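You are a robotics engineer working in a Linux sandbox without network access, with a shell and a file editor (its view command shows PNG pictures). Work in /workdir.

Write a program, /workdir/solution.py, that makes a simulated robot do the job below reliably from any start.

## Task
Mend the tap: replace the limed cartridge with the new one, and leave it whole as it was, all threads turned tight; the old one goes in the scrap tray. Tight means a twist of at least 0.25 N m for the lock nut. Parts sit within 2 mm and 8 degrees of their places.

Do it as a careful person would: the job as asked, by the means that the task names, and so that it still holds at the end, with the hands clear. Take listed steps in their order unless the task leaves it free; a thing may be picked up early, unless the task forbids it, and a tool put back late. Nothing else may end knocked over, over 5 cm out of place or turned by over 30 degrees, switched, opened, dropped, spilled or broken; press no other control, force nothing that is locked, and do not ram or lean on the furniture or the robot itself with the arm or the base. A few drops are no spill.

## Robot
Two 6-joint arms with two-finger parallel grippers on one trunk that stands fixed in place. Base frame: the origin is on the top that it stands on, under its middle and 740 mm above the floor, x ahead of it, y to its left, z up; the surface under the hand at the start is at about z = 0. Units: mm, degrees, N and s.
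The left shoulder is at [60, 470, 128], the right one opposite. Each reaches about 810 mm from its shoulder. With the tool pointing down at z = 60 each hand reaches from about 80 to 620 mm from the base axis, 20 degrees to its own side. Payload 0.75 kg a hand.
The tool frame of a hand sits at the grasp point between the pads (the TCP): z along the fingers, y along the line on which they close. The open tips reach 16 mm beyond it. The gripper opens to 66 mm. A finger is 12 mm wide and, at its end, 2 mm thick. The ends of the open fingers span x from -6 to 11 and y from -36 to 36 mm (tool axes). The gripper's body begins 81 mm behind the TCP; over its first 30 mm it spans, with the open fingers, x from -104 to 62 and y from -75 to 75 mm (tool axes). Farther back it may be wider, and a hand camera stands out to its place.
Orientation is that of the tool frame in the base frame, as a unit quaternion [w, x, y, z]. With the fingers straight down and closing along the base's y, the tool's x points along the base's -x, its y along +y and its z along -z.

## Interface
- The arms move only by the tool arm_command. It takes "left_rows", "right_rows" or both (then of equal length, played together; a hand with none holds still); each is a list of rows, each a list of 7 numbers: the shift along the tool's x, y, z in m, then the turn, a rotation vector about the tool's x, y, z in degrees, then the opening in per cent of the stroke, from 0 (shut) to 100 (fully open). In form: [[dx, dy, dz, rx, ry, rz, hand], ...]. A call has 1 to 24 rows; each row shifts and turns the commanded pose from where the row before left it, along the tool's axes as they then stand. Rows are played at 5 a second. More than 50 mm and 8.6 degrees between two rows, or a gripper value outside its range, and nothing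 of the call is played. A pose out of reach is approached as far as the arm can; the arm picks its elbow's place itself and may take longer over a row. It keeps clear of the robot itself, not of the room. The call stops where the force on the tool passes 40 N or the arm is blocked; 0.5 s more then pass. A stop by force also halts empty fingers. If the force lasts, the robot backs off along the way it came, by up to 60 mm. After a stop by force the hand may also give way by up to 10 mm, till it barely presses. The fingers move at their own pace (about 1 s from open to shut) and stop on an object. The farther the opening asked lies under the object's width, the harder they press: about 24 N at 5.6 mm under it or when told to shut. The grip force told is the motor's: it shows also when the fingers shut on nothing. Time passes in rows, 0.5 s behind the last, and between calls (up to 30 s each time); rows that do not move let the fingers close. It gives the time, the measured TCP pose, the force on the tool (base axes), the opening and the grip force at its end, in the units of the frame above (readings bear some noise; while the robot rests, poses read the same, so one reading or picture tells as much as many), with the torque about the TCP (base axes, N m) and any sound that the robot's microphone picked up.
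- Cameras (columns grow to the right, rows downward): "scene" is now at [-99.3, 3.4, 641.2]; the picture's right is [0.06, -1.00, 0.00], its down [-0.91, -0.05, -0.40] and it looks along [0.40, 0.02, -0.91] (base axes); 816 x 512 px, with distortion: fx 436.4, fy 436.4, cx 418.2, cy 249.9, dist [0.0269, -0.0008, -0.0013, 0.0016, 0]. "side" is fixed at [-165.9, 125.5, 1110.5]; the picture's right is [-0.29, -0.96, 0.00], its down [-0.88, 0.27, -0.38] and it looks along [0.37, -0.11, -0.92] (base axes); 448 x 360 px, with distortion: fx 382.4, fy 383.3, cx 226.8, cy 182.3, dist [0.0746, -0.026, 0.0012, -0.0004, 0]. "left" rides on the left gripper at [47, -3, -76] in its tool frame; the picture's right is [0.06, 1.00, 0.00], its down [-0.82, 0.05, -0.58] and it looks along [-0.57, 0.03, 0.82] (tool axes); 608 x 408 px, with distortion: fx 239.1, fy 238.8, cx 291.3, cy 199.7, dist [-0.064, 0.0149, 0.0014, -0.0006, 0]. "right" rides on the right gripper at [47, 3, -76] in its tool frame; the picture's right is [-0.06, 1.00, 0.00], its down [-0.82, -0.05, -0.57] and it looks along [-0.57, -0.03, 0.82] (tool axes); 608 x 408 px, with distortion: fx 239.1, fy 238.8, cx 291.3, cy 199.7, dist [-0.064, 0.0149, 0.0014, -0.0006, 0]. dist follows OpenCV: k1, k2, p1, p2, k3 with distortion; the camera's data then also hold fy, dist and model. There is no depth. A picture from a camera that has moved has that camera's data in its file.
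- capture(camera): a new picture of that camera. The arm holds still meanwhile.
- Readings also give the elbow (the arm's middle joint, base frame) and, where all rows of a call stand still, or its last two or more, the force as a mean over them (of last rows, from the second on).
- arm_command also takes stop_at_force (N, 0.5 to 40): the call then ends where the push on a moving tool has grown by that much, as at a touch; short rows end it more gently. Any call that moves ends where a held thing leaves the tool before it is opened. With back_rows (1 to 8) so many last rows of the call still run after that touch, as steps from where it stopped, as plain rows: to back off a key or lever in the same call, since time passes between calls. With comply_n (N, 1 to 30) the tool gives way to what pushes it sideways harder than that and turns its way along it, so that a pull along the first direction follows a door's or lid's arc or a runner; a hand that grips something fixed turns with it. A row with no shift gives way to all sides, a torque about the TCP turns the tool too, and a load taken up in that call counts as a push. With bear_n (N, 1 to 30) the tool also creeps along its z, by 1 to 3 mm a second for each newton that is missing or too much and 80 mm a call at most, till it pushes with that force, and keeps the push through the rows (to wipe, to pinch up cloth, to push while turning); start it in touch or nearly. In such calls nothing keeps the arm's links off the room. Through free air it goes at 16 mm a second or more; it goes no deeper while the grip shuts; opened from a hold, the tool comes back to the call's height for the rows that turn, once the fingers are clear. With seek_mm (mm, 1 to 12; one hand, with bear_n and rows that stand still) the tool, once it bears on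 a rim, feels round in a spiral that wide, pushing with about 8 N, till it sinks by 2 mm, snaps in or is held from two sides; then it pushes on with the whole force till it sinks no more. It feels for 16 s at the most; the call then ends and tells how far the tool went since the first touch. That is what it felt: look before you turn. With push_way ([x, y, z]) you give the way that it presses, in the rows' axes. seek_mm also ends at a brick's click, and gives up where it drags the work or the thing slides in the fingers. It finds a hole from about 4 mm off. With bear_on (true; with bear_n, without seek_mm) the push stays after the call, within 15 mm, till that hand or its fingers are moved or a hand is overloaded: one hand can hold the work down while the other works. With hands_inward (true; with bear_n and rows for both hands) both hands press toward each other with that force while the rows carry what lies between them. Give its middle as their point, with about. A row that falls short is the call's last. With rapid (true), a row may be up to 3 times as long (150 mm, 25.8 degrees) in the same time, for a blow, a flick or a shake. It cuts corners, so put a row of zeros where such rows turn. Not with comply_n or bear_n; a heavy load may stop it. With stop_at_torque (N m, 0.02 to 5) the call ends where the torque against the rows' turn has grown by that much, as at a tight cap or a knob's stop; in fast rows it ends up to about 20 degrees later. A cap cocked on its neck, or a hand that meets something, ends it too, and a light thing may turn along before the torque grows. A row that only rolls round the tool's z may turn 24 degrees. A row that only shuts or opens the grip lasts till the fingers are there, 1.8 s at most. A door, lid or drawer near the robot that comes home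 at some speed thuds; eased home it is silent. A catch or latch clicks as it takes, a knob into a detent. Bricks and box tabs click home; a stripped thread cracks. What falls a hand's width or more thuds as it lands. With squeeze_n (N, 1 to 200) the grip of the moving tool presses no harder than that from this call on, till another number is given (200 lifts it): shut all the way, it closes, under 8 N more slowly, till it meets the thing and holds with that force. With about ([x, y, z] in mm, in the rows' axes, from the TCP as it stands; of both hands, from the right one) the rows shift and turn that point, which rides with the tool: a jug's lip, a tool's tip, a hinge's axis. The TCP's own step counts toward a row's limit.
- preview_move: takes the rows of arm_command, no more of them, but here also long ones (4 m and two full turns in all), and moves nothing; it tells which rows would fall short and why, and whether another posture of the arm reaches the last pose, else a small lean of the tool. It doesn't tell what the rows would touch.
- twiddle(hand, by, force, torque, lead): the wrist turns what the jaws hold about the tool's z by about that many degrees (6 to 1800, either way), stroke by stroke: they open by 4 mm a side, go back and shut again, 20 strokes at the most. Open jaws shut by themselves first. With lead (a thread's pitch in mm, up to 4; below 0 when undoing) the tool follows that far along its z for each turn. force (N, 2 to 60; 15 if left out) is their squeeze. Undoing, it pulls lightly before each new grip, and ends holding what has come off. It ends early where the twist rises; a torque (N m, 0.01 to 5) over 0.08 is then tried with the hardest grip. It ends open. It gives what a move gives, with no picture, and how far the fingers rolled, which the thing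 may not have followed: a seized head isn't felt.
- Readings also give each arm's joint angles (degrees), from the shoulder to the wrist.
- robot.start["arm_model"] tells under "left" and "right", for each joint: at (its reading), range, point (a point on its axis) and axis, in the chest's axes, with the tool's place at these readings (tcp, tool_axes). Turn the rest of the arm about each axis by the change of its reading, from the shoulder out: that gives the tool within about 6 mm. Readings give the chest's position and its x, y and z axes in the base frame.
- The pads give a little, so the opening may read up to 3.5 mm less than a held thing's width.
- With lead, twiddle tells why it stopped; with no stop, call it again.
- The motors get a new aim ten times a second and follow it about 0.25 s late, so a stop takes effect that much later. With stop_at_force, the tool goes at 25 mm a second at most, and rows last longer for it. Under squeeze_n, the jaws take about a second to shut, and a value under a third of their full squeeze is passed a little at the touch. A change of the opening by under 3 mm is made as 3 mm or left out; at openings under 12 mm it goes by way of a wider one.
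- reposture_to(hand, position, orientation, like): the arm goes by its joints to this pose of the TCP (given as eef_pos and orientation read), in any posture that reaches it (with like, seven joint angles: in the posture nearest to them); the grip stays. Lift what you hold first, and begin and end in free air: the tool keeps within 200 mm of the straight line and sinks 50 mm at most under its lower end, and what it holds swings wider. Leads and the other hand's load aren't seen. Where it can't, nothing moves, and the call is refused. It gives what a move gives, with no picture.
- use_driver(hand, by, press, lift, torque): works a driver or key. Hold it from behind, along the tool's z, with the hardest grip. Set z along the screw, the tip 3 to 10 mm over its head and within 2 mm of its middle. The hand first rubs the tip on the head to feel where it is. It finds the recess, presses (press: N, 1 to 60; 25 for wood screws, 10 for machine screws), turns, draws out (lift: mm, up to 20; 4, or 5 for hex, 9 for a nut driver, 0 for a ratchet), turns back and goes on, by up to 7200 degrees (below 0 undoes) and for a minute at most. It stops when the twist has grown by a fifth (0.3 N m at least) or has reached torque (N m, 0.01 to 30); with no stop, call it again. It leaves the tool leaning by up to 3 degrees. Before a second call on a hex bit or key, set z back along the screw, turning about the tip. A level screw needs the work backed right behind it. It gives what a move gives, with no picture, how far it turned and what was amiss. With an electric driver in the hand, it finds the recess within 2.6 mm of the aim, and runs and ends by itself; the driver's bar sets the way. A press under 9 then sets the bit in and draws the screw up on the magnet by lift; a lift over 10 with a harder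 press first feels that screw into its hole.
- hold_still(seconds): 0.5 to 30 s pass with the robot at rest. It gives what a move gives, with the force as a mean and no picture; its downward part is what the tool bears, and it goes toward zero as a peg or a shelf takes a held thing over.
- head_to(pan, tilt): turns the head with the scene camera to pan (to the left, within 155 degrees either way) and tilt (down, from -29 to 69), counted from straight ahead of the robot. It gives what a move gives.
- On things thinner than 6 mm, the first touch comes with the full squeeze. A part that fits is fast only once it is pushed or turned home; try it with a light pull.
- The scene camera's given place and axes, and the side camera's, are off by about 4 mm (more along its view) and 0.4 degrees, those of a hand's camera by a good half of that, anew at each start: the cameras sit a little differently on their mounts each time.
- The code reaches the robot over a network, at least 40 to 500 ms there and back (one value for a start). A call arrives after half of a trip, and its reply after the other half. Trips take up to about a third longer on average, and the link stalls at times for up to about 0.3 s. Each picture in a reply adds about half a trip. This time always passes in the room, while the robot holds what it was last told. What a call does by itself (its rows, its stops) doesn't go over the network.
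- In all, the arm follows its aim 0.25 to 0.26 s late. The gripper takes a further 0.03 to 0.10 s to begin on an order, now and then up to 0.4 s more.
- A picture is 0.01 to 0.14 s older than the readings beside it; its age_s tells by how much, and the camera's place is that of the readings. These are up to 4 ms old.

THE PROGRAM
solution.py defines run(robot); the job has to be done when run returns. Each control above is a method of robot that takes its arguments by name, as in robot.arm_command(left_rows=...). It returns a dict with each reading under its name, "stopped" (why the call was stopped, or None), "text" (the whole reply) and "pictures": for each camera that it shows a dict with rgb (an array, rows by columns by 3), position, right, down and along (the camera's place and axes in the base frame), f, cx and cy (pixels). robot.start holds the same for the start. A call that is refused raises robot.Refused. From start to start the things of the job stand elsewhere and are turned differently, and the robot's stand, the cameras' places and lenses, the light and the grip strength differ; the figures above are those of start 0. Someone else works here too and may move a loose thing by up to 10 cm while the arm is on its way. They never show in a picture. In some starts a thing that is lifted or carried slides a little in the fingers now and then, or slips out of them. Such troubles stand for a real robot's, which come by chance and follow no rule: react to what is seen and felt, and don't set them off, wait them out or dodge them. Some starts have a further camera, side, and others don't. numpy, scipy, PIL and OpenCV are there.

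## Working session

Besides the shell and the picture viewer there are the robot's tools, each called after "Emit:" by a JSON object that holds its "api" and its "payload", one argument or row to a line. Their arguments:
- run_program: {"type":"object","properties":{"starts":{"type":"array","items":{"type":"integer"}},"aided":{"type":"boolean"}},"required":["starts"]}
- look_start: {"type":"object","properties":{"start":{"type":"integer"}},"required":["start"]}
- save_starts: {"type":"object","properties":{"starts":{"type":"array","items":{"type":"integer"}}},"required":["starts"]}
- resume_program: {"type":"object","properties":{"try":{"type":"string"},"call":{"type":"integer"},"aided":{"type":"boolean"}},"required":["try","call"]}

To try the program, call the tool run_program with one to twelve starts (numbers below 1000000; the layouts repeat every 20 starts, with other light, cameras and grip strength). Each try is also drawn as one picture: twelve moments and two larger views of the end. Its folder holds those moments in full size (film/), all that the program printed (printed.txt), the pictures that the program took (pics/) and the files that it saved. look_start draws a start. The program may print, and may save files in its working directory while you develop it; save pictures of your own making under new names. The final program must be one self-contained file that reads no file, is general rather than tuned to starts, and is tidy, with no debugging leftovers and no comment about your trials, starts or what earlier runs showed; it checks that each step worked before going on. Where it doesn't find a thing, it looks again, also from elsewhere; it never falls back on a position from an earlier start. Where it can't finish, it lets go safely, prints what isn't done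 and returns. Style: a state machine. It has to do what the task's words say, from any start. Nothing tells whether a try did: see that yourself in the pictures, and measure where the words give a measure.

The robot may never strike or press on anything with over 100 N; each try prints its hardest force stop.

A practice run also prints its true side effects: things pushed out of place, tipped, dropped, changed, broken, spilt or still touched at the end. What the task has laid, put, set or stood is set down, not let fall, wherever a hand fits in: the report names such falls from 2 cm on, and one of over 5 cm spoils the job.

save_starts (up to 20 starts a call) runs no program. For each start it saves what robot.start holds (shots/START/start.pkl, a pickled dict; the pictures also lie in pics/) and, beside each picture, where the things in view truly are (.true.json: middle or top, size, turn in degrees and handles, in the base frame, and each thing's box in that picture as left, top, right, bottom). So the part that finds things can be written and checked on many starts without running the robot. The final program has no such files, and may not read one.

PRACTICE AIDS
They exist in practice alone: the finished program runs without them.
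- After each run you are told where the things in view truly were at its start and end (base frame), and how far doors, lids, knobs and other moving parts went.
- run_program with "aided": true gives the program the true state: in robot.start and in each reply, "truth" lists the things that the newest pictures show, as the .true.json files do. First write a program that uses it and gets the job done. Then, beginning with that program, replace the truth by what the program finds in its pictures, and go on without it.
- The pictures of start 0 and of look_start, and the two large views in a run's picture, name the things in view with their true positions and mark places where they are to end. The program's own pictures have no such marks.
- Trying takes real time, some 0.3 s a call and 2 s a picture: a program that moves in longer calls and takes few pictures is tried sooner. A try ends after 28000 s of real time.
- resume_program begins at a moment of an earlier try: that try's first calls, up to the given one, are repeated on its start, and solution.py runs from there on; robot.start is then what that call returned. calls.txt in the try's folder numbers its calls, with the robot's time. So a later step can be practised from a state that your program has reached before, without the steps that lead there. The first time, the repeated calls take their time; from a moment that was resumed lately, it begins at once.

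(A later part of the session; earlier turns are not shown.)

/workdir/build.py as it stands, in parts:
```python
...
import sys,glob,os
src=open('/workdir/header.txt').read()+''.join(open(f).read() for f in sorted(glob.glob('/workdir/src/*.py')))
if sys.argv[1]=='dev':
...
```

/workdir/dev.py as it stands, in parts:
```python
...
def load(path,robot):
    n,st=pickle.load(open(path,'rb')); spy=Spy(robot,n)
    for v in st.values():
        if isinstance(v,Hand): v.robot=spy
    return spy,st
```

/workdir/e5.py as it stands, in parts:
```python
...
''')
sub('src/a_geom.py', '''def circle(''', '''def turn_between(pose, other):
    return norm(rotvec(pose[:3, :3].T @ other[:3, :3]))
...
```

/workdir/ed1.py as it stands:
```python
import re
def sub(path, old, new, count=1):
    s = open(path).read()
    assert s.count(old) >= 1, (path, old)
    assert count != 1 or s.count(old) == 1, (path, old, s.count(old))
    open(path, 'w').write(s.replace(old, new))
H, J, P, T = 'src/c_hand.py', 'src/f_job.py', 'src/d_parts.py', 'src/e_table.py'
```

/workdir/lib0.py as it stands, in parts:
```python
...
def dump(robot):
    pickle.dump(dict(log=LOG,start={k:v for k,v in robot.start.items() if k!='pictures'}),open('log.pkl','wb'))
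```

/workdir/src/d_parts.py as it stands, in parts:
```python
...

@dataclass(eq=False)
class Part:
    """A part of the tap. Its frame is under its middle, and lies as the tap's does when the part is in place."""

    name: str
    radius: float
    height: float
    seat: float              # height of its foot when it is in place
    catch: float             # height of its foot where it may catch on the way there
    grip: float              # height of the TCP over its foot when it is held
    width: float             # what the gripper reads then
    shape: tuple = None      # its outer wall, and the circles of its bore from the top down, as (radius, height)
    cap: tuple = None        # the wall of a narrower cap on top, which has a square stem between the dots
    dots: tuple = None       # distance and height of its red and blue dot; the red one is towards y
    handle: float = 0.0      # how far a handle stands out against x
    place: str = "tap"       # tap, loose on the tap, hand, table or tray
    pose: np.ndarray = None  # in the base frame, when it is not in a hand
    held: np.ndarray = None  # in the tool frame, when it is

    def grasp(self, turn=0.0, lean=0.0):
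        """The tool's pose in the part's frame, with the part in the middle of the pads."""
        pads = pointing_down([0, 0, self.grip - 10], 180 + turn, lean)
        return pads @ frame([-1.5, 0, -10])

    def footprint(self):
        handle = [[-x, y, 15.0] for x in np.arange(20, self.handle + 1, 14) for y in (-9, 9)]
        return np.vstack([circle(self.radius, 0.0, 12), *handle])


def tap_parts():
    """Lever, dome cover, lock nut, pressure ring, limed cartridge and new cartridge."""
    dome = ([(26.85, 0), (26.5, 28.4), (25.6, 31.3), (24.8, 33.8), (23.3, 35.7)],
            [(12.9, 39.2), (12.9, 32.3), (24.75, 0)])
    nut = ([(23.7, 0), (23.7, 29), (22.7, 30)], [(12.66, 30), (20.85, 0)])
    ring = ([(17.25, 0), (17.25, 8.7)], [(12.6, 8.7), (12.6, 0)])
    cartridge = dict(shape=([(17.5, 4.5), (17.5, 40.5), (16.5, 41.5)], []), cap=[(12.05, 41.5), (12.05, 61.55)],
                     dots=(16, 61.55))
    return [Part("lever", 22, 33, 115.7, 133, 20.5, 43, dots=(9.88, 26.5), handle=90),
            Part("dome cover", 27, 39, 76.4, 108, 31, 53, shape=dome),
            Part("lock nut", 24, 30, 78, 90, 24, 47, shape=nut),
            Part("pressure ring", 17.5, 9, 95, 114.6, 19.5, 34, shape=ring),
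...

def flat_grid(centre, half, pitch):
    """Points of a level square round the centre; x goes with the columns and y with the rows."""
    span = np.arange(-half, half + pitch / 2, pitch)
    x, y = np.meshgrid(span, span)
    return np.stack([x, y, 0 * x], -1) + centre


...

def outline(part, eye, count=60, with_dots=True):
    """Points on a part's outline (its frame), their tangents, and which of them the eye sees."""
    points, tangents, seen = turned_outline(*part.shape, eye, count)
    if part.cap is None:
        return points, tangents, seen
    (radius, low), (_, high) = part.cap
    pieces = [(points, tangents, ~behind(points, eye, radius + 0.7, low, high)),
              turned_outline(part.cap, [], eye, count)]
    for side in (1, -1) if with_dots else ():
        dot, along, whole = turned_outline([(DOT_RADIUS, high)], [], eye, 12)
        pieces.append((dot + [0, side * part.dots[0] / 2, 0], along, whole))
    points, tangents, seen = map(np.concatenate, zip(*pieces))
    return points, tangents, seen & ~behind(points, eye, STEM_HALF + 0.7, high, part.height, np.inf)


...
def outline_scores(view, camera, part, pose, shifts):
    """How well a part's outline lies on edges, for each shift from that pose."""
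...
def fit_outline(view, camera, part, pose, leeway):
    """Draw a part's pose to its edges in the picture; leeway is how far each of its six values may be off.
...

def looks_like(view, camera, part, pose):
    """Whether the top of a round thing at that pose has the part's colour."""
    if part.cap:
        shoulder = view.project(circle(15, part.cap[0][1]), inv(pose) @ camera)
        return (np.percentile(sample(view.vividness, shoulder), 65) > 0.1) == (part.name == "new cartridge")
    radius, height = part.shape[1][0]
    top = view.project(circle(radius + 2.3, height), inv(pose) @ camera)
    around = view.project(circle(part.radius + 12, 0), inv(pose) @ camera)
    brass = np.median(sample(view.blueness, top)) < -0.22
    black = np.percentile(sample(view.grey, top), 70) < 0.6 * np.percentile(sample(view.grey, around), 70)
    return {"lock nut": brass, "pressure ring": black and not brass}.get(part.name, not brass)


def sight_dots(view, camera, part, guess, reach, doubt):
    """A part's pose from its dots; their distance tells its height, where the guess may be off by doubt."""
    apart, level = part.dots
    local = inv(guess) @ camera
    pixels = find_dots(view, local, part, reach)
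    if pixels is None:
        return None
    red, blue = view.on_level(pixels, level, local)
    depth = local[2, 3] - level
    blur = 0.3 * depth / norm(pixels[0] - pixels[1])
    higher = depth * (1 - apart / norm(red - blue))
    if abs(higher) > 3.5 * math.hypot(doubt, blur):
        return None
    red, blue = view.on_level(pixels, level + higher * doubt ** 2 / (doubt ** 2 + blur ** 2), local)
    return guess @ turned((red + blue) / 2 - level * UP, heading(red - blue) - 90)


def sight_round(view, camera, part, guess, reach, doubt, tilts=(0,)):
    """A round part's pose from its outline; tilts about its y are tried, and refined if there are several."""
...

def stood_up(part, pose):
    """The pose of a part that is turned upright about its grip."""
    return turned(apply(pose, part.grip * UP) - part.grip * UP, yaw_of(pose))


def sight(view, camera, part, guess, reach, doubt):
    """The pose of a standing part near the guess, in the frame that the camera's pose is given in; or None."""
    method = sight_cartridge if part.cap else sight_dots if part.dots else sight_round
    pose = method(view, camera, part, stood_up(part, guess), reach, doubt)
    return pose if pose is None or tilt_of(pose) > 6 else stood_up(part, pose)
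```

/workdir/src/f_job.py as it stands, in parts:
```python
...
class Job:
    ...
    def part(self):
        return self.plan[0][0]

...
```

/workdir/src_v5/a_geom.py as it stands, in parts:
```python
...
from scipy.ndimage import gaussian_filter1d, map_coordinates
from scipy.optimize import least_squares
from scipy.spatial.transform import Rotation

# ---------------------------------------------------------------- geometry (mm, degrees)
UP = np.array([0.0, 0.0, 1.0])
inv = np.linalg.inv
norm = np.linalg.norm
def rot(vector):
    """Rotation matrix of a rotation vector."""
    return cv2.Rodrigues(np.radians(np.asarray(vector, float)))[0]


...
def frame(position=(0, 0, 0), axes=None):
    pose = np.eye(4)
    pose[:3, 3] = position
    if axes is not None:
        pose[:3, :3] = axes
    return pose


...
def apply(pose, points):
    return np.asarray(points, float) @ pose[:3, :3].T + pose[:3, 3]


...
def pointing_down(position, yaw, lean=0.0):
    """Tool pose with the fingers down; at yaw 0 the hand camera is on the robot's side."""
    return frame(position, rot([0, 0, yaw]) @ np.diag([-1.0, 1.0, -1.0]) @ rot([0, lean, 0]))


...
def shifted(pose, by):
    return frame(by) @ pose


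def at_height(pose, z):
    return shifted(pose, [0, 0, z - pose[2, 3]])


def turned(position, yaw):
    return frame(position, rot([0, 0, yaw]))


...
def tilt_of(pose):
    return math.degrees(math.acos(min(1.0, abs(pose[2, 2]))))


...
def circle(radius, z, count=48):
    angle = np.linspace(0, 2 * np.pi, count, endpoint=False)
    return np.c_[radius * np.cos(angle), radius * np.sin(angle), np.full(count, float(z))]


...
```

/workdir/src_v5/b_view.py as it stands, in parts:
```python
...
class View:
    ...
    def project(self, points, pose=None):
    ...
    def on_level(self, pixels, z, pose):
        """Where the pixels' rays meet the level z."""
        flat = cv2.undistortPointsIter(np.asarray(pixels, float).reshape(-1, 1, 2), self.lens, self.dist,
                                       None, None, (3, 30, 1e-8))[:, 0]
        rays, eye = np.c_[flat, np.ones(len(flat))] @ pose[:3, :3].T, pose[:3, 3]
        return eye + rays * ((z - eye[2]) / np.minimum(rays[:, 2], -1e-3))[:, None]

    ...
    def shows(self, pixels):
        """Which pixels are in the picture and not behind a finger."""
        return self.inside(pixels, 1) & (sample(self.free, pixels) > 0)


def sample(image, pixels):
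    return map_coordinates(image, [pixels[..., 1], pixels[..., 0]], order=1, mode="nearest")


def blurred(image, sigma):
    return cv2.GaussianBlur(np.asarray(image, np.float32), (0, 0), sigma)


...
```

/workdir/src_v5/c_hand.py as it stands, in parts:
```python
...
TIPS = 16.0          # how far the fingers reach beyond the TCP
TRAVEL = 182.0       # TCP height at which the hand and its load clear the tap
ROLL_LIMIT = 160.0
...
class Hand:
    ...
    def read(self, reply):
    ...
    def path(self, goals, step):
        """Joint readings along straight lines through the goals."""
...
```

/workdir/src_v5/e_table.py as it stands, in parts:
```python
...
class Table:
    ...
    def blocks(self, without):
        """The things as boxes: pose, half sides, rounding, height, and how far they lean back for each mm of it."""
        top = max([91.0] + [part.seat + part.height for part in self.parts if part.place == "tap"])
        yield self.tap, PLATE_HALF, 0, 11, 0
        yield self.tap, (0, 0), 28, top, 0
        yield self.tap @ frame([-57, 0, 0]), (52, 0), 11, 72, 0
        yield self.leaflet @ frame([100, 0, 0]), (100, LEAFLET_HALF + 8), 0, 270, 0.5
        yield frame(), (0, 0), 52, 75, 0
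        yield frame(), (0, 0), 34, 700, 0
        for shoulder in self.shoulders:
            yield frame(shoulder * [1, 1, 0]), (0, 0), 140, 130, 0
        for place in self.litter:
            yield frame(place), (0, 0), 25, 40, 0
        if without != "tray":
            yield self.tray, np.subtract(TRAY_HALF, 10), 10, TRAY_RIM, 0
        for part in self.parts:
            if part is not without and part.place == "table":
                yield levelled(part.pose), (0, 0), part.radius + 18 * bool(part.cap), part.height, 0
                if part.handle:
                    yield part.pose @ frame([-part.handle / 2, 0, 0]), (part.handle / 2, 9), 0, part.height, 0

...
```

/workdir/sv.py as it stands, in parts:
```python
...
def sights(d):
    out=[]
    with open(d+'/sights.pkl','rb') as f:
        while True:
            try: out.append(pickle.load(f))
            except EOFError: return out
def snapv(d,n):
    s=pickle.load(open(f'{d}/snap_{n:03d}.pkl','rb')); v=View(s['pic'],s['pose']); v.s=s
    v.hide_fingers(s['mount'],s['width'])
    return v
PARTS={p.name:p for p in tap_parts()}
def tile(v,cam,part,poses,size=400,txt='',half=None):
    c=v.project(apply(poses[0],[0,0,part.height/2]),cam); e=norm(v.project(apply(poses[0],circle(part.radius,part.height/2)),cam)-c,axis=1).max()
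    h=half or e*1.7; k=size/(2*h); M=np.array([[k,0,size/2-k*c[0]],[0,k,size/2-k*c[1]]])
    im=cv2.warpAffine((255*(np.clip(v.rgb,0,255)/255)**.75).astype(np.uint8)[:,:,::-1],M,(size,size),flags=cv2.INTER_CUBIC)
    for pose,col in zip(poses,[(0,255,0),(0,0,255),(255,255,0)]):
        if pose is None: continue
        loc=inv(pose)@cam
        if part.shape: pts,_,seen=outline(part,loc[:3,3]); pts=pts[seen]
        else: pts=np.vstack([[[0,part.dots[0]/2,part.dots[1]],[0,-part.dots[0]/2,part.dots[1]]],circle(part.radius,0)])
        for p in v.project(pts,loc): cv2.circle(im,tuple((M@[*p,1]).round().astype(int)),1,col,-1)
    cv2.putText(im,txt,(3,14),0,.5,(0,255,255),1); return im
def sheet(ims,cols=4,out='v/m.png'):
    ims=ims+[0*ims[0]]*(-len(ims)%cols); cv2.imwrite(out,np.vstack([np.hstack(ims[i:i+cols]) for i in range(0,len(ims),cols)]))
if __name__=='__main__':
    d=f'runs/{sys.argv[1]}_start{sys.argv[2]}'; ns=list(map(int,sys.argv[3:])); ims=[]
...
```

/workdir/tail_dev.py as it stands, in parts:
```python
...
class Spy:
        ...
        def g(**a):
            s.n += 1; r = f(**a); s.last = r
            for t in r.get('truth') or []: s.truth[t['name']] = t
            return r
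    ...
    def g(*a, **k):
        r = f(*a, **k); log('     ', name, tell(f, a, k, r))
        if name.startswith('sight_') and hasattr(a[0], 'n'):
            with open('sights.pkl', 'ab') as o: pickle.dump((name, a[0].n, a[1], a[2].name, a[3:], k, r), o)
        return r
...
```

View /workdir/v/m.png

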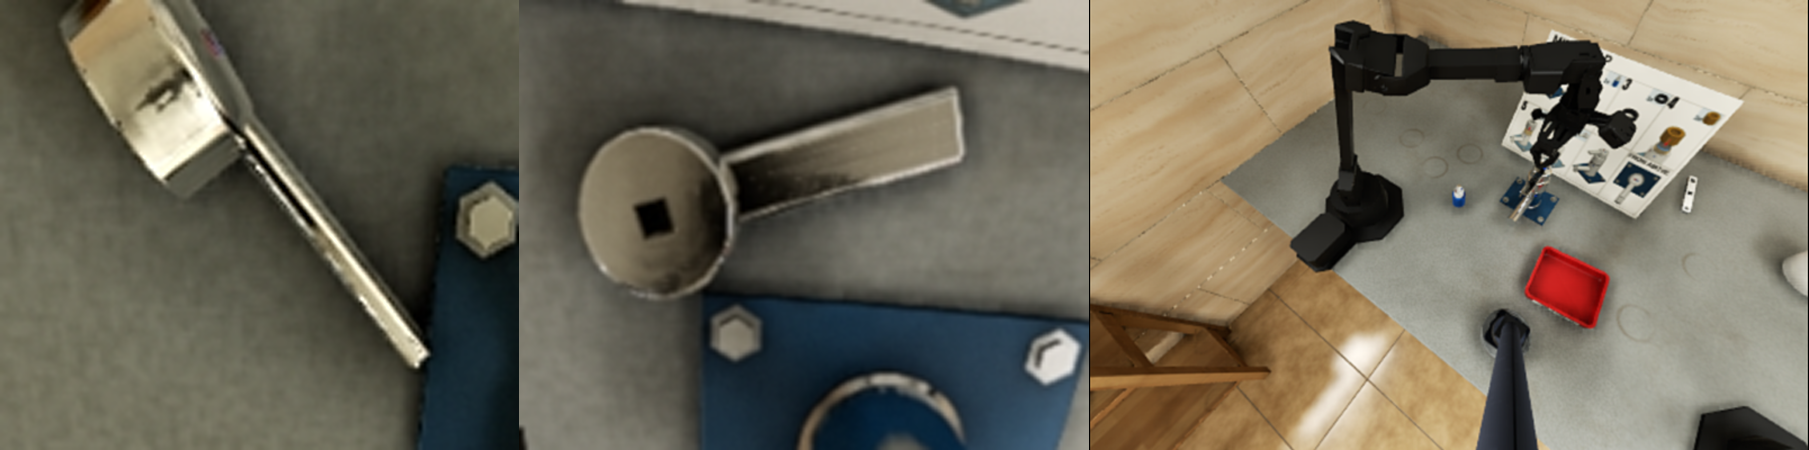

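```bash
cd /workdir && cp -r src src_v6 && cat > e8.py <<'EOF'
from ed1 import *
s=open(P).read()
a=s.index('@dataclass(eq=False)\nclass Part:'); b=s.index('def flat_grid(')
s=s[:a]+'''@dataclass(eq=False)
class Form:
    """A part as it rests one way up. Its frame is under its middle; upright and in place, it lies as the tap's does."""

    name: str
    radius: float
    height: float
    grip: float              # height of the TCP over its foot when it is held
    width: float             # what the gripper reads then
    shape: tuple = None      # its outer wall, and the circles of its bore from the top down, as (radius, height)
    cap: tuple = None        # the wall of a narrower cap on top, which has a square stem between the dots
    dots: tuple = None       # distance and height of its red and blue dot; the red one is towards y
    pieces: list = None      # if it has neither shape nor dots: the corners of its convex pieces
    handle: float = 0.0      # how far along x a handle or stem stands out
    tipped: int = 0          # how far its top has tipped over against x

    def grasp(self, turn=0.0, lean=0.0):
        """The tool's pose in the part's frame, with the part in the middle of the pads."""
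        return pointing_down([0, 0, self.grip - PADS[2]], 180 + turn, lean) @ frame(-PADS)

    def footprint(self):
        handle = [[x, y, 15.0] for x in np.linspace(0, self.handle, 7) for y in (-9, 9)]
        return np.vstack([circle(self.radius, 0.0, 12), handle])


class Part:
    """A part of the tap: where it is, and in which of its forms. The first of them is the upright one."""

    def __init__(self, seat, catch, *forms, place="tap"):
        self.forms, self.form = forms, forms[0]
        self.seat = seat      # height of its foot when it is in place
        self.catch = catch    # height of its foot where it may catch on the way there
        self.place = place    # tap, loose on the tap, hand, table or tray
        self.pose = None      # in the base frame, when it is not in a hand
        self.held = None      # in the tool frame, when it is

    def __getattr__(self, name):
        return getattr(self.form, name)


def lathed(wall):
    return np.vstack([circle(radius, height, 32) for radius, height in wall])


def on_its_side(name, width, middle, *walls):
    """The form of a turned part that lies on its first wall, with that height of it over the frame's origin."""
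    radius = max(walls[0])[0]
    pose = frame(radius * UP, rot([0, -90, 0])) @ frame(-middle * UP)
    return Form(name, radius, 2 * radius, radius + 11, width, pieces=[apply(pose, lathed(wall)) for wall in walls],
                handle=middle - walls[-1][-1][1], tipped=90)


def cup_forms(name, radius, height, grip, width, wall, bore, hollow):
    """The forms of a part that is open below; hollow is its bore as seen from there."""
    overturned = [(r, height - z) for r, z in wall], hollow
    return (Form(name, radius, height, grip, width, (wall, bore)), on_its_side(name, width, height / 2, wall),
            Form(name, radius, height, height / 2 + 11, width, overturned, tipped=180))


def cartridge_forms(name, grip):
    body, cap, stem = [(17.5, 4.5), (17.5, 40.5), (16.5, 41.5)], [(12.05, 41.5), (12.05, 61.55)], [(5, 61.55), (5, 80)]
    return (Form(name, 17.5, 80, grip, 22.6, (body, []), cap, dots=(16, 61.55)),
            on_its_side(name, 34, 23, body, cap, stem))


def lever_forms(name):
    hub = lathed([(22, 0), (22, 20), (19, 23), (10, 26)])
    handle = [[x, y, z + up] for x, half, z in ((-20, 8.5, 17), (-89, 9.5, 28)) for y in (-half, half) for up in (0, 5)]
    overturned = frame(26 * UP, rot([0, -184, 0]))
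    return (Form(name, 22, 33, 20.5, 43, dots=(9.88, 26.5), handle=-90),
            Form(name, 22, 28, 25, 43, pieces=[apply(overturned, hub), apply(overturned, handle)], handle=90, tipped=180))


def tap_parts():
    """Lever, dome cover, lock nut, pressure ring, limed cartridge and new cartridge."""
    dome = ([(26.85, 0), (26.5, 28.4), (25.6, 31.3), (24.8, 33.8), (23.3, 35.7)],
            [(12.9, 39.2), (12.9, 32.3), (24.75, 0)], [(24.75, 39), (12.9, 6.7)])
    nut = [(23.7, 0), (23.7, 29), (22.7, 30)], [(12.66, 30), (20.85, 0)], [(20.85, 30), (12.66, 4)]
    ring = [(17.25, 0), (17.25, 8.7)], [(12.6, 8.7), (12.6, 0)]
    return [Part(115.7, 133, *lever_forms("lever")),
            Part(76.4, 108, *cup_forms("dome cover", 27, 39, 31, 53, *dome)),
            Part(78, 90, *cup_forms("lock nut", 24, 30, 24, 47, *nut)),
            Part(95, 114.6, Form("pressure ring", 17.5, 9, 19.5, 34, ring)),
            Part(54, 87, *cartridge_forms("limed cartridge", 65)),
            Part(54, 87, *cartridge_forms("new cartridge", 64), place="table")]


'''+s[b:]
open(P,'w').write(s)
sub(P,'''def outline(part, eye, count=60, with_dots=True):
    """Points on a part's outline (its frame), their tangents, and which of them the eye sees."""
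''','''def silhouette(pieces, eye):
    """Points round each of some convex pieces, their tangents, and which of them lie on the outline of the whole."""
    def flat(points):
        return (points[:, :2] + (points - eye)[:, :2] * points[:, 2:] / (eye[2] - points[:, 2:])).astype(np.float32)

    hulls = [piece[cv2.convexHull(flat(piece), returnPoints=False)[:, 0]] for piece in pieces]
    outlines = []
    for hull in hulls:
        ring = np.vstack([hull, hull[:1]])
        way = np.r_[0, np.cumsum(norm(np.diff(flat(ring), axis=0), axis=1))]
        before, after = (np.transpose([np.interp(np.arange(1, way[-1] - 1, 3) + by, way, values) for values in ring.T])
                         for by in (-0.5, 0.5))
        points, others = (before + after) / 2, [flat(other) for other in hulls if other is not hull]
        seen = [all(cv2.pointPolygonTest(other, point.tolist(), True) < -0.5 for other in others) for point in flat(points)]
        outlines.append((points, after - before, seen))
    return map(np.concatenate, zip(*outlines))


def outline(part, eye, count=60, with_dots=True):
    """Points on a part's outline (its frame), their tangents, and which of them the eye sees."""
    if part.pieces:
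        return silhouette(part.pieces, eye)
''')
s=open(P).read()
a=s.index('def looks_like('); b=s.index('def sight_dots(')
s=s[:a]+'''def looks_like(view, camera, part, pose):
    """Whether the top of a thing at that pose has the part's colour."""
    if part.pieces:
        face = circle(8, part.height - 4)
    else:
        radius, height = part.cap[0] if part.cap else part.shape[1][0]
        face = circle(radius + (3 if part.cap else 2.3 - 0.8 * bool(part.tipped)), height)
    top, around = (view.project(points, inv(pose) @ camera) for points in (face, circle(part.radius + 12, 0)))
    vivid = np.percentile(sample(view.vividness, top), 65) > 0.1
    if part.cap:
        return vivid == (part.name == "new cartridge")
    brass = np.median(sample(view.blueness, top)) < -0.22
    light = np.percentile(sample(view.grey, top), 70) / np.percentile(sample(view.grey, around), 70)
    return {"lock nut": brass, "pressure ring": light < 0.6 and not brass, "new cartridge": vivid,
            "limed cartridge": light > 1.1 and not (brass or vivid)}.get(part.name, not brass)


'''+s[b:]
open(P,'w').write(s)
sub(P,'''def stood_up(part, pose):''','''def fallen_guesses(view, camera, part, reach):
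    """Scored poses of a fallen part near the frame's origin, one for each way that it may be turned."""
    level, half = part.radius, 2 * math.ceil(max(abs(part.handle), part.radius) / 2 + 8)
    grid = flat_grid(level * UP, 2 * math.ceil(reach / 2) + half, 2)
    pixels = view.project(grid, camera)
    colours = np.sqrt(cv2.remap(view.rgb, pixels.astype(np.float32), None, cv2.INTER_LINEAR) + 4)
    along_y, along_x = np.gradient(blurred(colours, 0.6), axis=(0, 1))
    edges = ((along_x + 1j * along_y) ** 2).sum(2)
    edges *= view.shows(pixels) / (np.abs(edges) + 0.15)
    for yaw in range(0, 360, 8):
        pose = turned((0, 0, 0), yaw)
        points, tangents, seen = silhouette(part.pieces, apply(inv(pose), camera[:3, 3]))
        start, end = (view.on_level(view.project(apply(pose, ends[seen]), camera), level, camera)
                      for ends in (points, points + tangents))
        template = np.zeros((half + 1, half + 1), complex)
        columns, rows = np.clip(np.round((start[:, :2] + half) / 2).astype(int), 0, half).T
        np.add.at(template, (rows, columns), -np.exp(-2j * np.arctan2(*(end - start).T[1::-1])) / seen.sum())
        scores = fftconvolve(edges, template[::-1, ::-1], "valid").real
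        row, column = np.unravel_index(scores.argmax(), scores.shape)
        yield scores.max(), shifted(pose, grid[row + half // 2, column + half // 2] - level * UP)


def sight_fallen(view, camera, part, guess, reach, doubt):
    """The pose of a part that lies on its side or on its back, turned any way."""
    local, best = inv(guess) @ camera, (0.0, None)
    for _, pose in sorted(fallen_guesses(view, local, part, reach), key=lambda entry: -entry[0])[:4]:
        if looks_like(view, local, part, pose):
            pose, share = fit_outline(view, local, part, pose, np.array([4, 4, doubt + 1, 0.3, 2, 8]))
            best = max(best, (share, guess @ pose), key=lambda entry: entry[0])
    sight_fallen.info = round(float(best[0]), 2),
    return best[1] if best[0] > 0.55 else None


def stood_up(part, pose):''')
sub(P,'''    """The pose of a standing part near the guess, in the frame that the camera's pose is given in; or None."""
    method = sight_cartridge if part.cap else sight_dots if part.dots else sight_round
''','''    """The pose of a resting part near the guess, in the frame that the camera's pose is given in; or None."""
    method = sight_fallen if part.pieces else sight_cartridge if part.cap else sight_dots if part.dots else sight_round
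''')
sub('header.txt','from scipy.optimize import least_squares\n','from scipy.optimize import least_squares\nfrom scipy.signal import fftconvolve\n') if 'import' in open('header.txt').read() else sub('src/a_geom.py','from scipy.optimize import least_squares\n','from scipy.optimize import least_squares\nfrom scipy.signal import fftconvolve\n')
sub(H,'TRAVEL = 182.0 ','PADS = np.array([1.5, 0.0, 10.0])   # the middle between the pads, in the tool frame\nTRAVEL = 182.0 ')
sub(T,"yield part.pose @ frame([-part.handle / 2, 0, 0]), (part.handle / 2, 9), 0, part.height, 0","yield part.pose @ frame([part.handle / 2, 0, 0]), (abs(part.handle) / 2, 9), 0, part.height, 0")
EOF
python3 e8.py && cat > t41.py <<'EOF'
from sv import *
import re,time
ims=[]
NAME={'tap lever':'lever','cartridge':'new cartridge'}
for d in sorted(glob.glob('runs/050_*')):
    for l in open(d+'/out.txt',errors='ignore'):
        m=re.match(r'FELL (.*) \[(.*)\] (\S+) (\d+)',l)
        if not m or m[1] not in sys.argv[1].split(','): continue
        v=snapv(d,int(m[4])); t=[t for t in v.s['truth'] if t['name']==m[1]][0]; part=PARTS[NAME.get(m[1],m[1])]
        form=[f for f in part.forms if abs(f.tipped-t['tilt'])<40]
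        if not form or not form[0].tipped: continue
        form=form[0]; guess=frame(np.array(t['centre'])*[1,1,0]); t0=time.time()
        r=sight(v,v.pose,form,guess,45,2.5); info=(sight_fallen if form.pieces else sight_round).info
        print(d[14:],m[1],t['tilt'],t['centre'][2],info,None if r is None else (r[:3,3]-guess[:3,3]).round(1),None if r is None else round(tilt_of(r)),'%.1fs'%(time.time()-t0), sorted([round(g[0],2) for g in fallen_guesses(v,inv(guess)@v.pose,form,45)])[::-1][:12:2] if form.pieces else '')
        ims.append(tile(v,v.pose,form,[guess if r is None else r],size=266,txt=f'{d[14:]} {info}',half=62 if 'lever' not in m[1] else 95))
sheet(ims,6)
EOF
sed -i 's/if part.shape: pts,_,seen=outline/if part.shape or part.pieces: pts,_,seen=outline/' sv.py; python3 t41.py "tap lever,dome cover,lock nut,limed cartridge,cartridge" | sed 's/np.float64//g'
```

```text
1 tap lever 176 12.0 (0.67,) [ 31.1 -20.1  -1.5] 0 0.2s [(0.66), (0.41), (0.35), (0.33), (0.31), (0.3)]
1 lock nut 180 15.0 (0.53, 0.93, True) [ 1.7 -2.9  0.3] 0 0.7s 
1 limed cartridge 90 17.0 (0.82,) [  6.9 -19.4   2.1] 0 0.1s [(0.69), (0.47), (0.43), (0.41), (0.39), (0.37)]
1 cartridge 90 18.0 (0.78,) [-11.1 -13.5   0.9] 0 0.2s [(0.79), (0.53), (0.45), (0.41), (0.36), (0.33)]
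11 tap lever 167 19.0 (0.61,) [-39.2   8.8  -1.6] 0 0.3s [(0.72), (0.54), (0.45), (0.41), (0.39), (0.37)]
11 dome cover 180 19.0 (0.39, 0.62, True) [-1.9 -3.1  2.8] 0 0.6s 
11 limed cartridge 90 17.0 (0.86,) [-16.8  13.5   2.2] 0 0.2s [(0.8), (0.48), (0.46), (0.39), (0.37), (0.35)]
11 cartridge 90 17.0 (0.82,) [ -5.1 -20.1   4.6] 0 0.3s [(0.79), (0.46), (0.38), (0.37), (0.34), (0.32)]
12 limed cartridge 90 18.0 (0.95,) [  8.5 -11.8   0.9] 0 0.2s [(0.69), (0.44), (0.38), (0.37), (0.35), (0.32)]
12 cartridge 90 18.0 (0.69,) [-13.9 -15.2  -0.7] 0 0.2s [(0.81), (0.53), (0.44), (0.41), (0.35), (0.33)]
13 tap lever 176 12.0 (0.72,) [-10.   37.1   1.8] 0 0.3s [(0.65), (0.48), (0.46), (0.46), (0.43), (0.42)]
13 lock nut 90 24.0 (0.95,) [-1.9  3.  -2.3] 0 0.2s [(0.87), (0.82), (0.68), (0.5), (0.47), (0.46)]
13 limed cartridge 90 22.0 (0.83,) [21.2  5.7  6.8] 0 0.2s [(0.82), (0.52), (0.49), (0.42), (0.4), (0.38)]
13 cartridge 90 17.0 (0.86,) [-4.9 17.8  0.5] 0 0.4s [(0.84), (0.56), (0.47), (0.37), (0.34), (0.33)]
3 tap lever 176 12.0 (0.72,) [-29.2 -12.9   1.6] 0 0.3s [(0.57), (0.44), (0.36), (0.34), (0.34), (0.33)]
3 dome cover 180 19.0 (0.44, 0.73, True) [ 2.9  0.1 -2.3] 0 1.0s 
3 limed cartridge 90 18.0 (0.8,) [ 16.1 -13.5   2.9] 0 0.2s [(0.71), (0.46), (0.44), (0.41), (0.4), (0.37)]
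3 cartridge 90 18.0 (0.72,) [18.9  5.6  3.2] 0 0.2s [(0.76), (0.57), (0.41), (0.38), (0.36), (0.34)]
4 tap lever 176 12.0 (0.82,) [-29.1   1.1   0.7] 0 0.3s [(0.49), (0.39), (0.35), (0.3), (0.29), (0.29)]
4 dome cover 180 19.0 (0.49, 0.78, True) [ 4.3  4.7 -1.9] 0 0.6s 
4 limed cartridge 90 18.0 (0.82,) [17.6 14.4  1. ] 0 0.2s [(0.53), (0.43), (0.37), (0.33), (0.31), (0.29)]
4 cartridge 90 18.0 (0.76,) [-8.6 11.7  1. ] 0 0.2s [(0.79), (0.61), (0.46), (0.43), (0.4), (0.36)]
7 dome cover 180 19.0 (0.42, 0.66, True) [ 1.3 -1.7 -0.6] 0 0.7s 
7 cartridge 90 18.0 (0.86,) [  3.2 -18.5   1.1] 0 0.3s [(0.82), (0.5), (0.4), (0.39), (0.36), (0.31)]
9 tap lever 176 12.0 (0.69,) [-30.8 -19.4   0.8] 0 0.3s [(0.72), (0.45), (0.43), (0.4), (0.39), (0.39)]
9 limed cartridge 90 22.0 (0.76,) [-14.4   9.7   6.1] 0 0.2s [(0.74), (0.47), (0.46), (0.43), (0.41), (0.38)]
9 cartridge 90 18.0 (0.73,) [-17.8  -4.9   1.3] 0 0.3s [(0.77), (0.56), (0.48), (0.41), (0.4), (0.35)]
```

View /workdir/v/m.png

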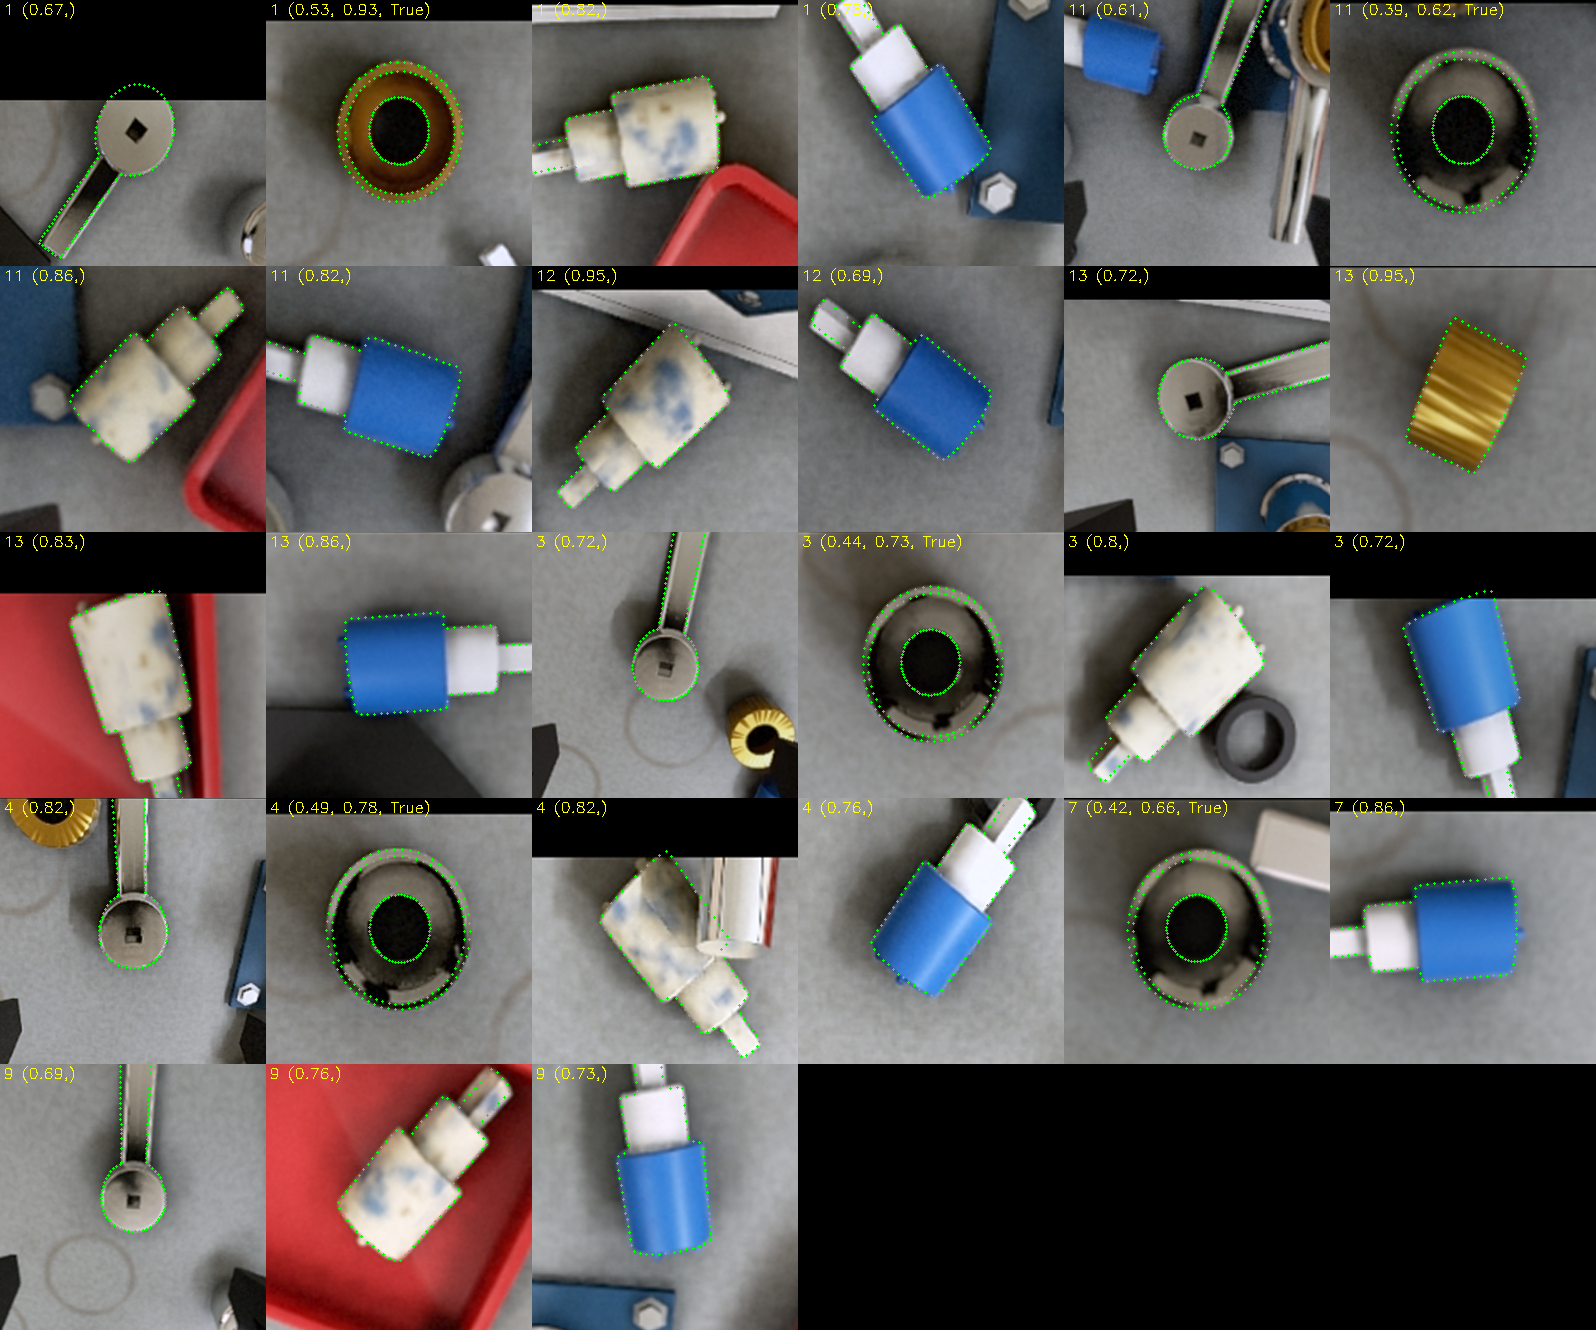

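```bash
cd /workdir && cat > t42.py <<'EOF'
from sv import *
import re,time,multiprocessing as mp
NAME={'tap lever':'lever','cartridge':'new cartridge'}
def pics(d):
    ns=[n for name,n,cam,pn,a,k,r in sights(d) if 15<a[1]<60 and a[0][2,3]<10] if os.path.exists(d+'/sights.pkl') else []
    ns+=[int(m[1]) for m in re.finditer(r'FELL .* (\d+)\n',open(d+'/out.txt',errors='ignore').read())]
    return sorted(set(ns))[:9]
def one(d):
    res=[]
    for n in pics(d):
        v=snapv(d,n); below=at_height(v.s['tool'],0)[:3,3]
        for t in v.s['truth'] or []:
            part=PARTS.get(NAME.get(t['name'],t['name']))
            if part is None or len(part.forms)<2 or t['centre'][2]>48: continue
            c=np.array(t['centre'])*[1,1,0]
            if norm(c-below)>75: continue
            row=[]
            for form in part.forms:
                r=sight(v,v.pose,form,frame(c),45 if form.handle or form.cap else 20,2.5)
                if r is None or not (form.dots or looks_like(v,v.pose,form,r)): row.append(None)
                elif form.dots: row.append((9,9))
                else: row.append((round(float(outline_scores(v,v.pose,form,r,np.zeros((1,3)))[0]),2),(sight_fallen.info[0] if form.pieces else sight_round.info[1])))
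            res.append((part.name,t['tilt'],row,d[5:],n))
    return res
if __name__=='__main__':
    with mp.Pool(2) as p: R=sum(p.map(one,sorted(glob.glob('runs/049_*')+glob.glob('runs/050_*')+glob.glob('runs/044_*'))),[])
    pickle.dump(R,open('forms.pkl','wb'))
    for name,part in PARTS.items():
        for f in part.forms:
            S=[r for r in R if r[0]==name and abs(r[1]-f.tipped)<40]
            if not S: continue
            print(name,'true',f.tipped,len(S))
            for i,g in enumerate(part.forms):
                A=np.array([r[2][i] for r in S if r[2][i]])
                if len(A): print('    as',g.tipped,len(A),'score',np.percentile(A[:,0],[0,50,100]),'share',np.percentile(A[:,1],[0,50,100]))
            k=part.forms.index(f)
            print('    margins',sorted(round((sum(r[2][k]) if r[2][k] else 0)-max([sum(x) for i,x in enumerate(r[2]) if x and i!=k] or [0]),2) for r in S)[:8])
EOF
time python3 t42.py
```

```text
lever true 0 36
    as 0 36 score [9. 9. 9.] share [9. 9. 9.]
    as 180 30 score [0.29 0.47 0.59] share [0.57 0.72 0.85]
    margins [16.62, 16.63, 16.63, 16.67, 16.68, 16.7, 16.73, 16.73]
lever true 180 9
    as 180 9 score [0.36 0.43 0.53] share [0.58 0.69 0.82]
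    margins [0.98, 1.0, 1.05, 1.11, 1.12, 1.19, 1.21, 1.22]
dome cover true 0 34
    as 0 34 score [0.41 0.58 0.68] share [0.53 0.69 0.87]
    as 90 11 score [0.23 0.32 0.47] share [0.55 0.58 0.73]
    as 180 9 score [0.24 0.33 0.41] share [0.47 0.51 0.71]
    margins [0.16, 0.17, 0.23, 0.28, 0.3, 0.34, 0.37, 0.37]
dome cover true 180 7
    as 0 5 score [0.28 0.35 0.42] share [0.5  0.54 0.59]
    as 90 2 score [0.31 0.32 0.33] share [0.59 0.6  0.62]
    as 180 7 score [0.37 0.39 0.51] share [0.5  0.62 0.78]
    margins [-0.03, 0.01, 0.12, 0.22, 0.25, 0.28, 0.89]
lock nut true 0 38
    as 0 38 score [0.52 0.64 0.69] share [0.5  0.92 0.99]
    as 90 2 score [0.35 0.36 0.38] share [0.57 0.61 0.65]
    as 180 3 score [0.31 0.39 0.4 ] share [0.46 0.49 0.49]
    margins [0.2, 0.36, 0.37, 0.57, 0.81, 1.1, 1.11, 1.15]
lock nut true 90 1
    as 90 1 score [0.56 0.56 0.56] share [0.95 0.95 0.95]
    margins [1.51]
lock nut true 180 1
    as 0 1 score [0.29 0.29 0.29] share [0.63 0.63 0.63]
    as 180 1 score [0.53 0.53 0.53] share [0.93 0.93 0.93]
    margins [0.54]
limed cartridge true 0 31
    as 0 31 score [9. 9. 9.] share [9. 9. 9.]
    margins [18, 18, 18, 18, 18, 18, 18, 18]
limed cartridge true 90 14
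    as 0 1 score [9. 9. 9.] share [9. 9. 9.]
    as 90 12 score [0.48 0.64 0.72] share [0.74 0.82 0.95]
    margins [-16.33, 0, 0, 1.26, 1.31, 1.33, 1.42, 1.44]
new cartridge true 0 33
    as 0 33 score [9. 9. 9.] share [9. 9. 9.]
    margins [18, 18, 18, 18, 18, 18, 18, 18]
new cartridge true 90 16
    as 90 16 score [0.49 0.56 0.64] share [0.67 0.77 0.87]
    margins [1.16, 1.18, 1.21, 1.21, 1.23, 1.3, 1.3, 1.31]
real	0m58.930s
user	1m50.963s
sys	0m2.082s
```

```bash
cd /workdir && cat > t43.py <<'EOF'
from sv import *
R=pickle.load(open('forms.pkl','rb')); part=PARTS['dome cover']
out={0:[],180:[]}
def light(v,r,form):
    cam=inv(r)@v.pose
    top=np.concatenate([sample(v.grey,v.project(circle(x,form.shape[1][0][1]),cam)) for x in (16,18,20,22)])
    around=sample(v.grey,v.project(circle(part.radius+12,0),cam))
    return np.percentile(top,[30,50,70,90])/np.percentile(around,70)
for name,tilt,row,d,n in R:
    if name=='limed cartridge' and tilt>40 and (row[0] or not row[1]): print(d,n,row)
    if name!='dome cover': continue
    v=snapv('runs/'+d,n); t=[t for t in v.s['truth'] if t['name']==name][0]; form=part.forms[0 if tilt<40 else 2]
    r=sight(v,v.pose,form,frame(np.array(t['centre'])*[1,1,0]),20,2.5); out[form.tipped].append(light(v,r,form))
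for d in glob.glob('runs/04[489]_*'):
    for name,n,cam,pn,a,k,r in sights(d):
        if pn=='dome cover' and r is not None and a[1]<15 and a[0][2,3]<10: out.setdefault('near',[]).append(light(snapv(d,n),r,part.forms[0]))
for k,A in out.items(): print(k,len(A),'\n',np.percentile(A,[0,10,50,100],axis=0))
EOF
python3 t43.py
```

```text
044_start8 194 [None, None]
044_start8 210 [None, None]
050_start12 187 [(9, 9), (0.72, 0.95)]
0 34 
 [[0.8  0.91 1.2  1.76]
 [1.08 1.29 1.53 1.9 ]
 [1.24 1.45 1.73 2.3 ]
 [1.61 1.84 2.19 3.07]]
180 7 
 [[0.1  0.32 0.49 0.71]
 [0.12 0.32 0.52 0.74]
 [0.19 0.44 0.69 0.97]
 [0.57 0.91 1.08 1.23]]
near 58 
 [[0.71 0.88 1.15 1.64]
 [0.78 1.04 1.28 1.75]
 [0.93 1.17 1.43 2.16]
 [1.27 1.47 1.83 2.74]]
```

```bash
cd /workdir && grep -a -B5 -A6 -m1 'stopped on its way' runs/049_start48/out.txt | sed 's/  */ /g' | cut -c1-420; grep -a -B1 'stopped on its way' runs/049_start46/out.txt | grep -a '\[' | sed 's/  */ /g' | cut -c1-330 | head -3; ls runs/049_start48/ | grep ck_ | tr '\n' ' '; sed -n '195,200p' runs/049_start48/calls.txt | cut -c1-300
```

```text
 [156] l3 [-0.9 0.5 182.4][-0. -0.] y-179.8 F=[ 0 0 -3] Mz=0.01 w=22.4 
== scrap limed cartridge (call 156, t=279)
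 [158] LOOK limed cartridge=[ 1.4 0.5 158. ]/-91.0
 sight_dots limed cartridge: [0.6 0.5 64.3][0.1 0.] y-179.3
 [159] l13 [85.6 -105.3 183.9][0.1 0.] y-179.1 F=[-2 5 -2] Mz=0.04 w=22.4 {'left hand out of reach, approached as far as the arm can': 'row 12 (row 12: the arm is stretched; short by 3.0 mm and 0.0 degrees)'}
!! TROUBLE Trouble the hand was stopped on its way
== recover limed cartridge (call 159, t=285)
== scrap limed cartridge (call 159, t=285)
 [161] LOOK limed cartridge=[ 87.4 -105.5 158. ]/-96.0
 sight_dots limed cartridge: [1.4 0.5 63.2][0.1 0.] y-173.7
 [162] l2 [86.8 -107.3 184.5][0.3 -0.6] y-173.6 F=[-2 5 -1] Mz=-0.03 w=22.4 
 [163] l10 sforce=12 [86.7 -106.4 158.8][-0. 0.6] y-173.5 F=[-3 6 -4] Mz=-0.04 w=22.4 STOP row 3 (left hand): the force on the tool changed by as {'stopped in row 3 (left hand)': "the force on the tool changed by as much as was asked; the commanded pose now lies on the row's line, as far along as the tool got"}
 [212] r15 [-162.2 -107.9 181.7][0.4 -0.3] y-138.2 F=[ 1 -6 -1] Mz=-0.08 w=65.9 {'right hand out of reach, approached as far as the arm can': "row 11 (row 11: the arm would meet the robot's body; short by 11.0 mm and 7.0 degrees)"}
 [218] r24 [-153.4 -54.4 179.2][0.2 -0.4] y121.4 F=[ 2 2 -1] Mz=0.24 w=65.9 {'right hand out of reach, approached as far as the arm can': "row 17 (row 17: the arm would meet the robot's body; short by 8.0 mm and 5.0 degrees)"}
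 [224] r24 [-154.1 -54.7 177.4][0.3 -0.9] y125.3 F=[3 3 1] Mz=0.71 w=65.9 {'right hand out of reach, approached as far as the arm can': "row 16 (row 16: the arm would meet the robot's body; short by 5.0 mm and 3.0 degrees)"}
ck_024.pkl ck_045.pkl ck_067.pkl ck_104.pkl ck_123.pkl ck_147.pkl ck_156.pkl ck_159.pkl ck_170.pkl ck_190.pkl ck_212.pkl ck_230.pkl ck_254.pkl ck_275.pkl ck_288.pkl ck_307.pkl ck_321.pkl ck_364.pkl ck_384.pkl ck_399.pkl ck_418.pkl 195 351.6 s capture
196 352.8 s arm_command
197 357.3 s arm_command
198 358.3 s arm_command
199 359.3 s arm_command
200 360.3 s arm_command
```

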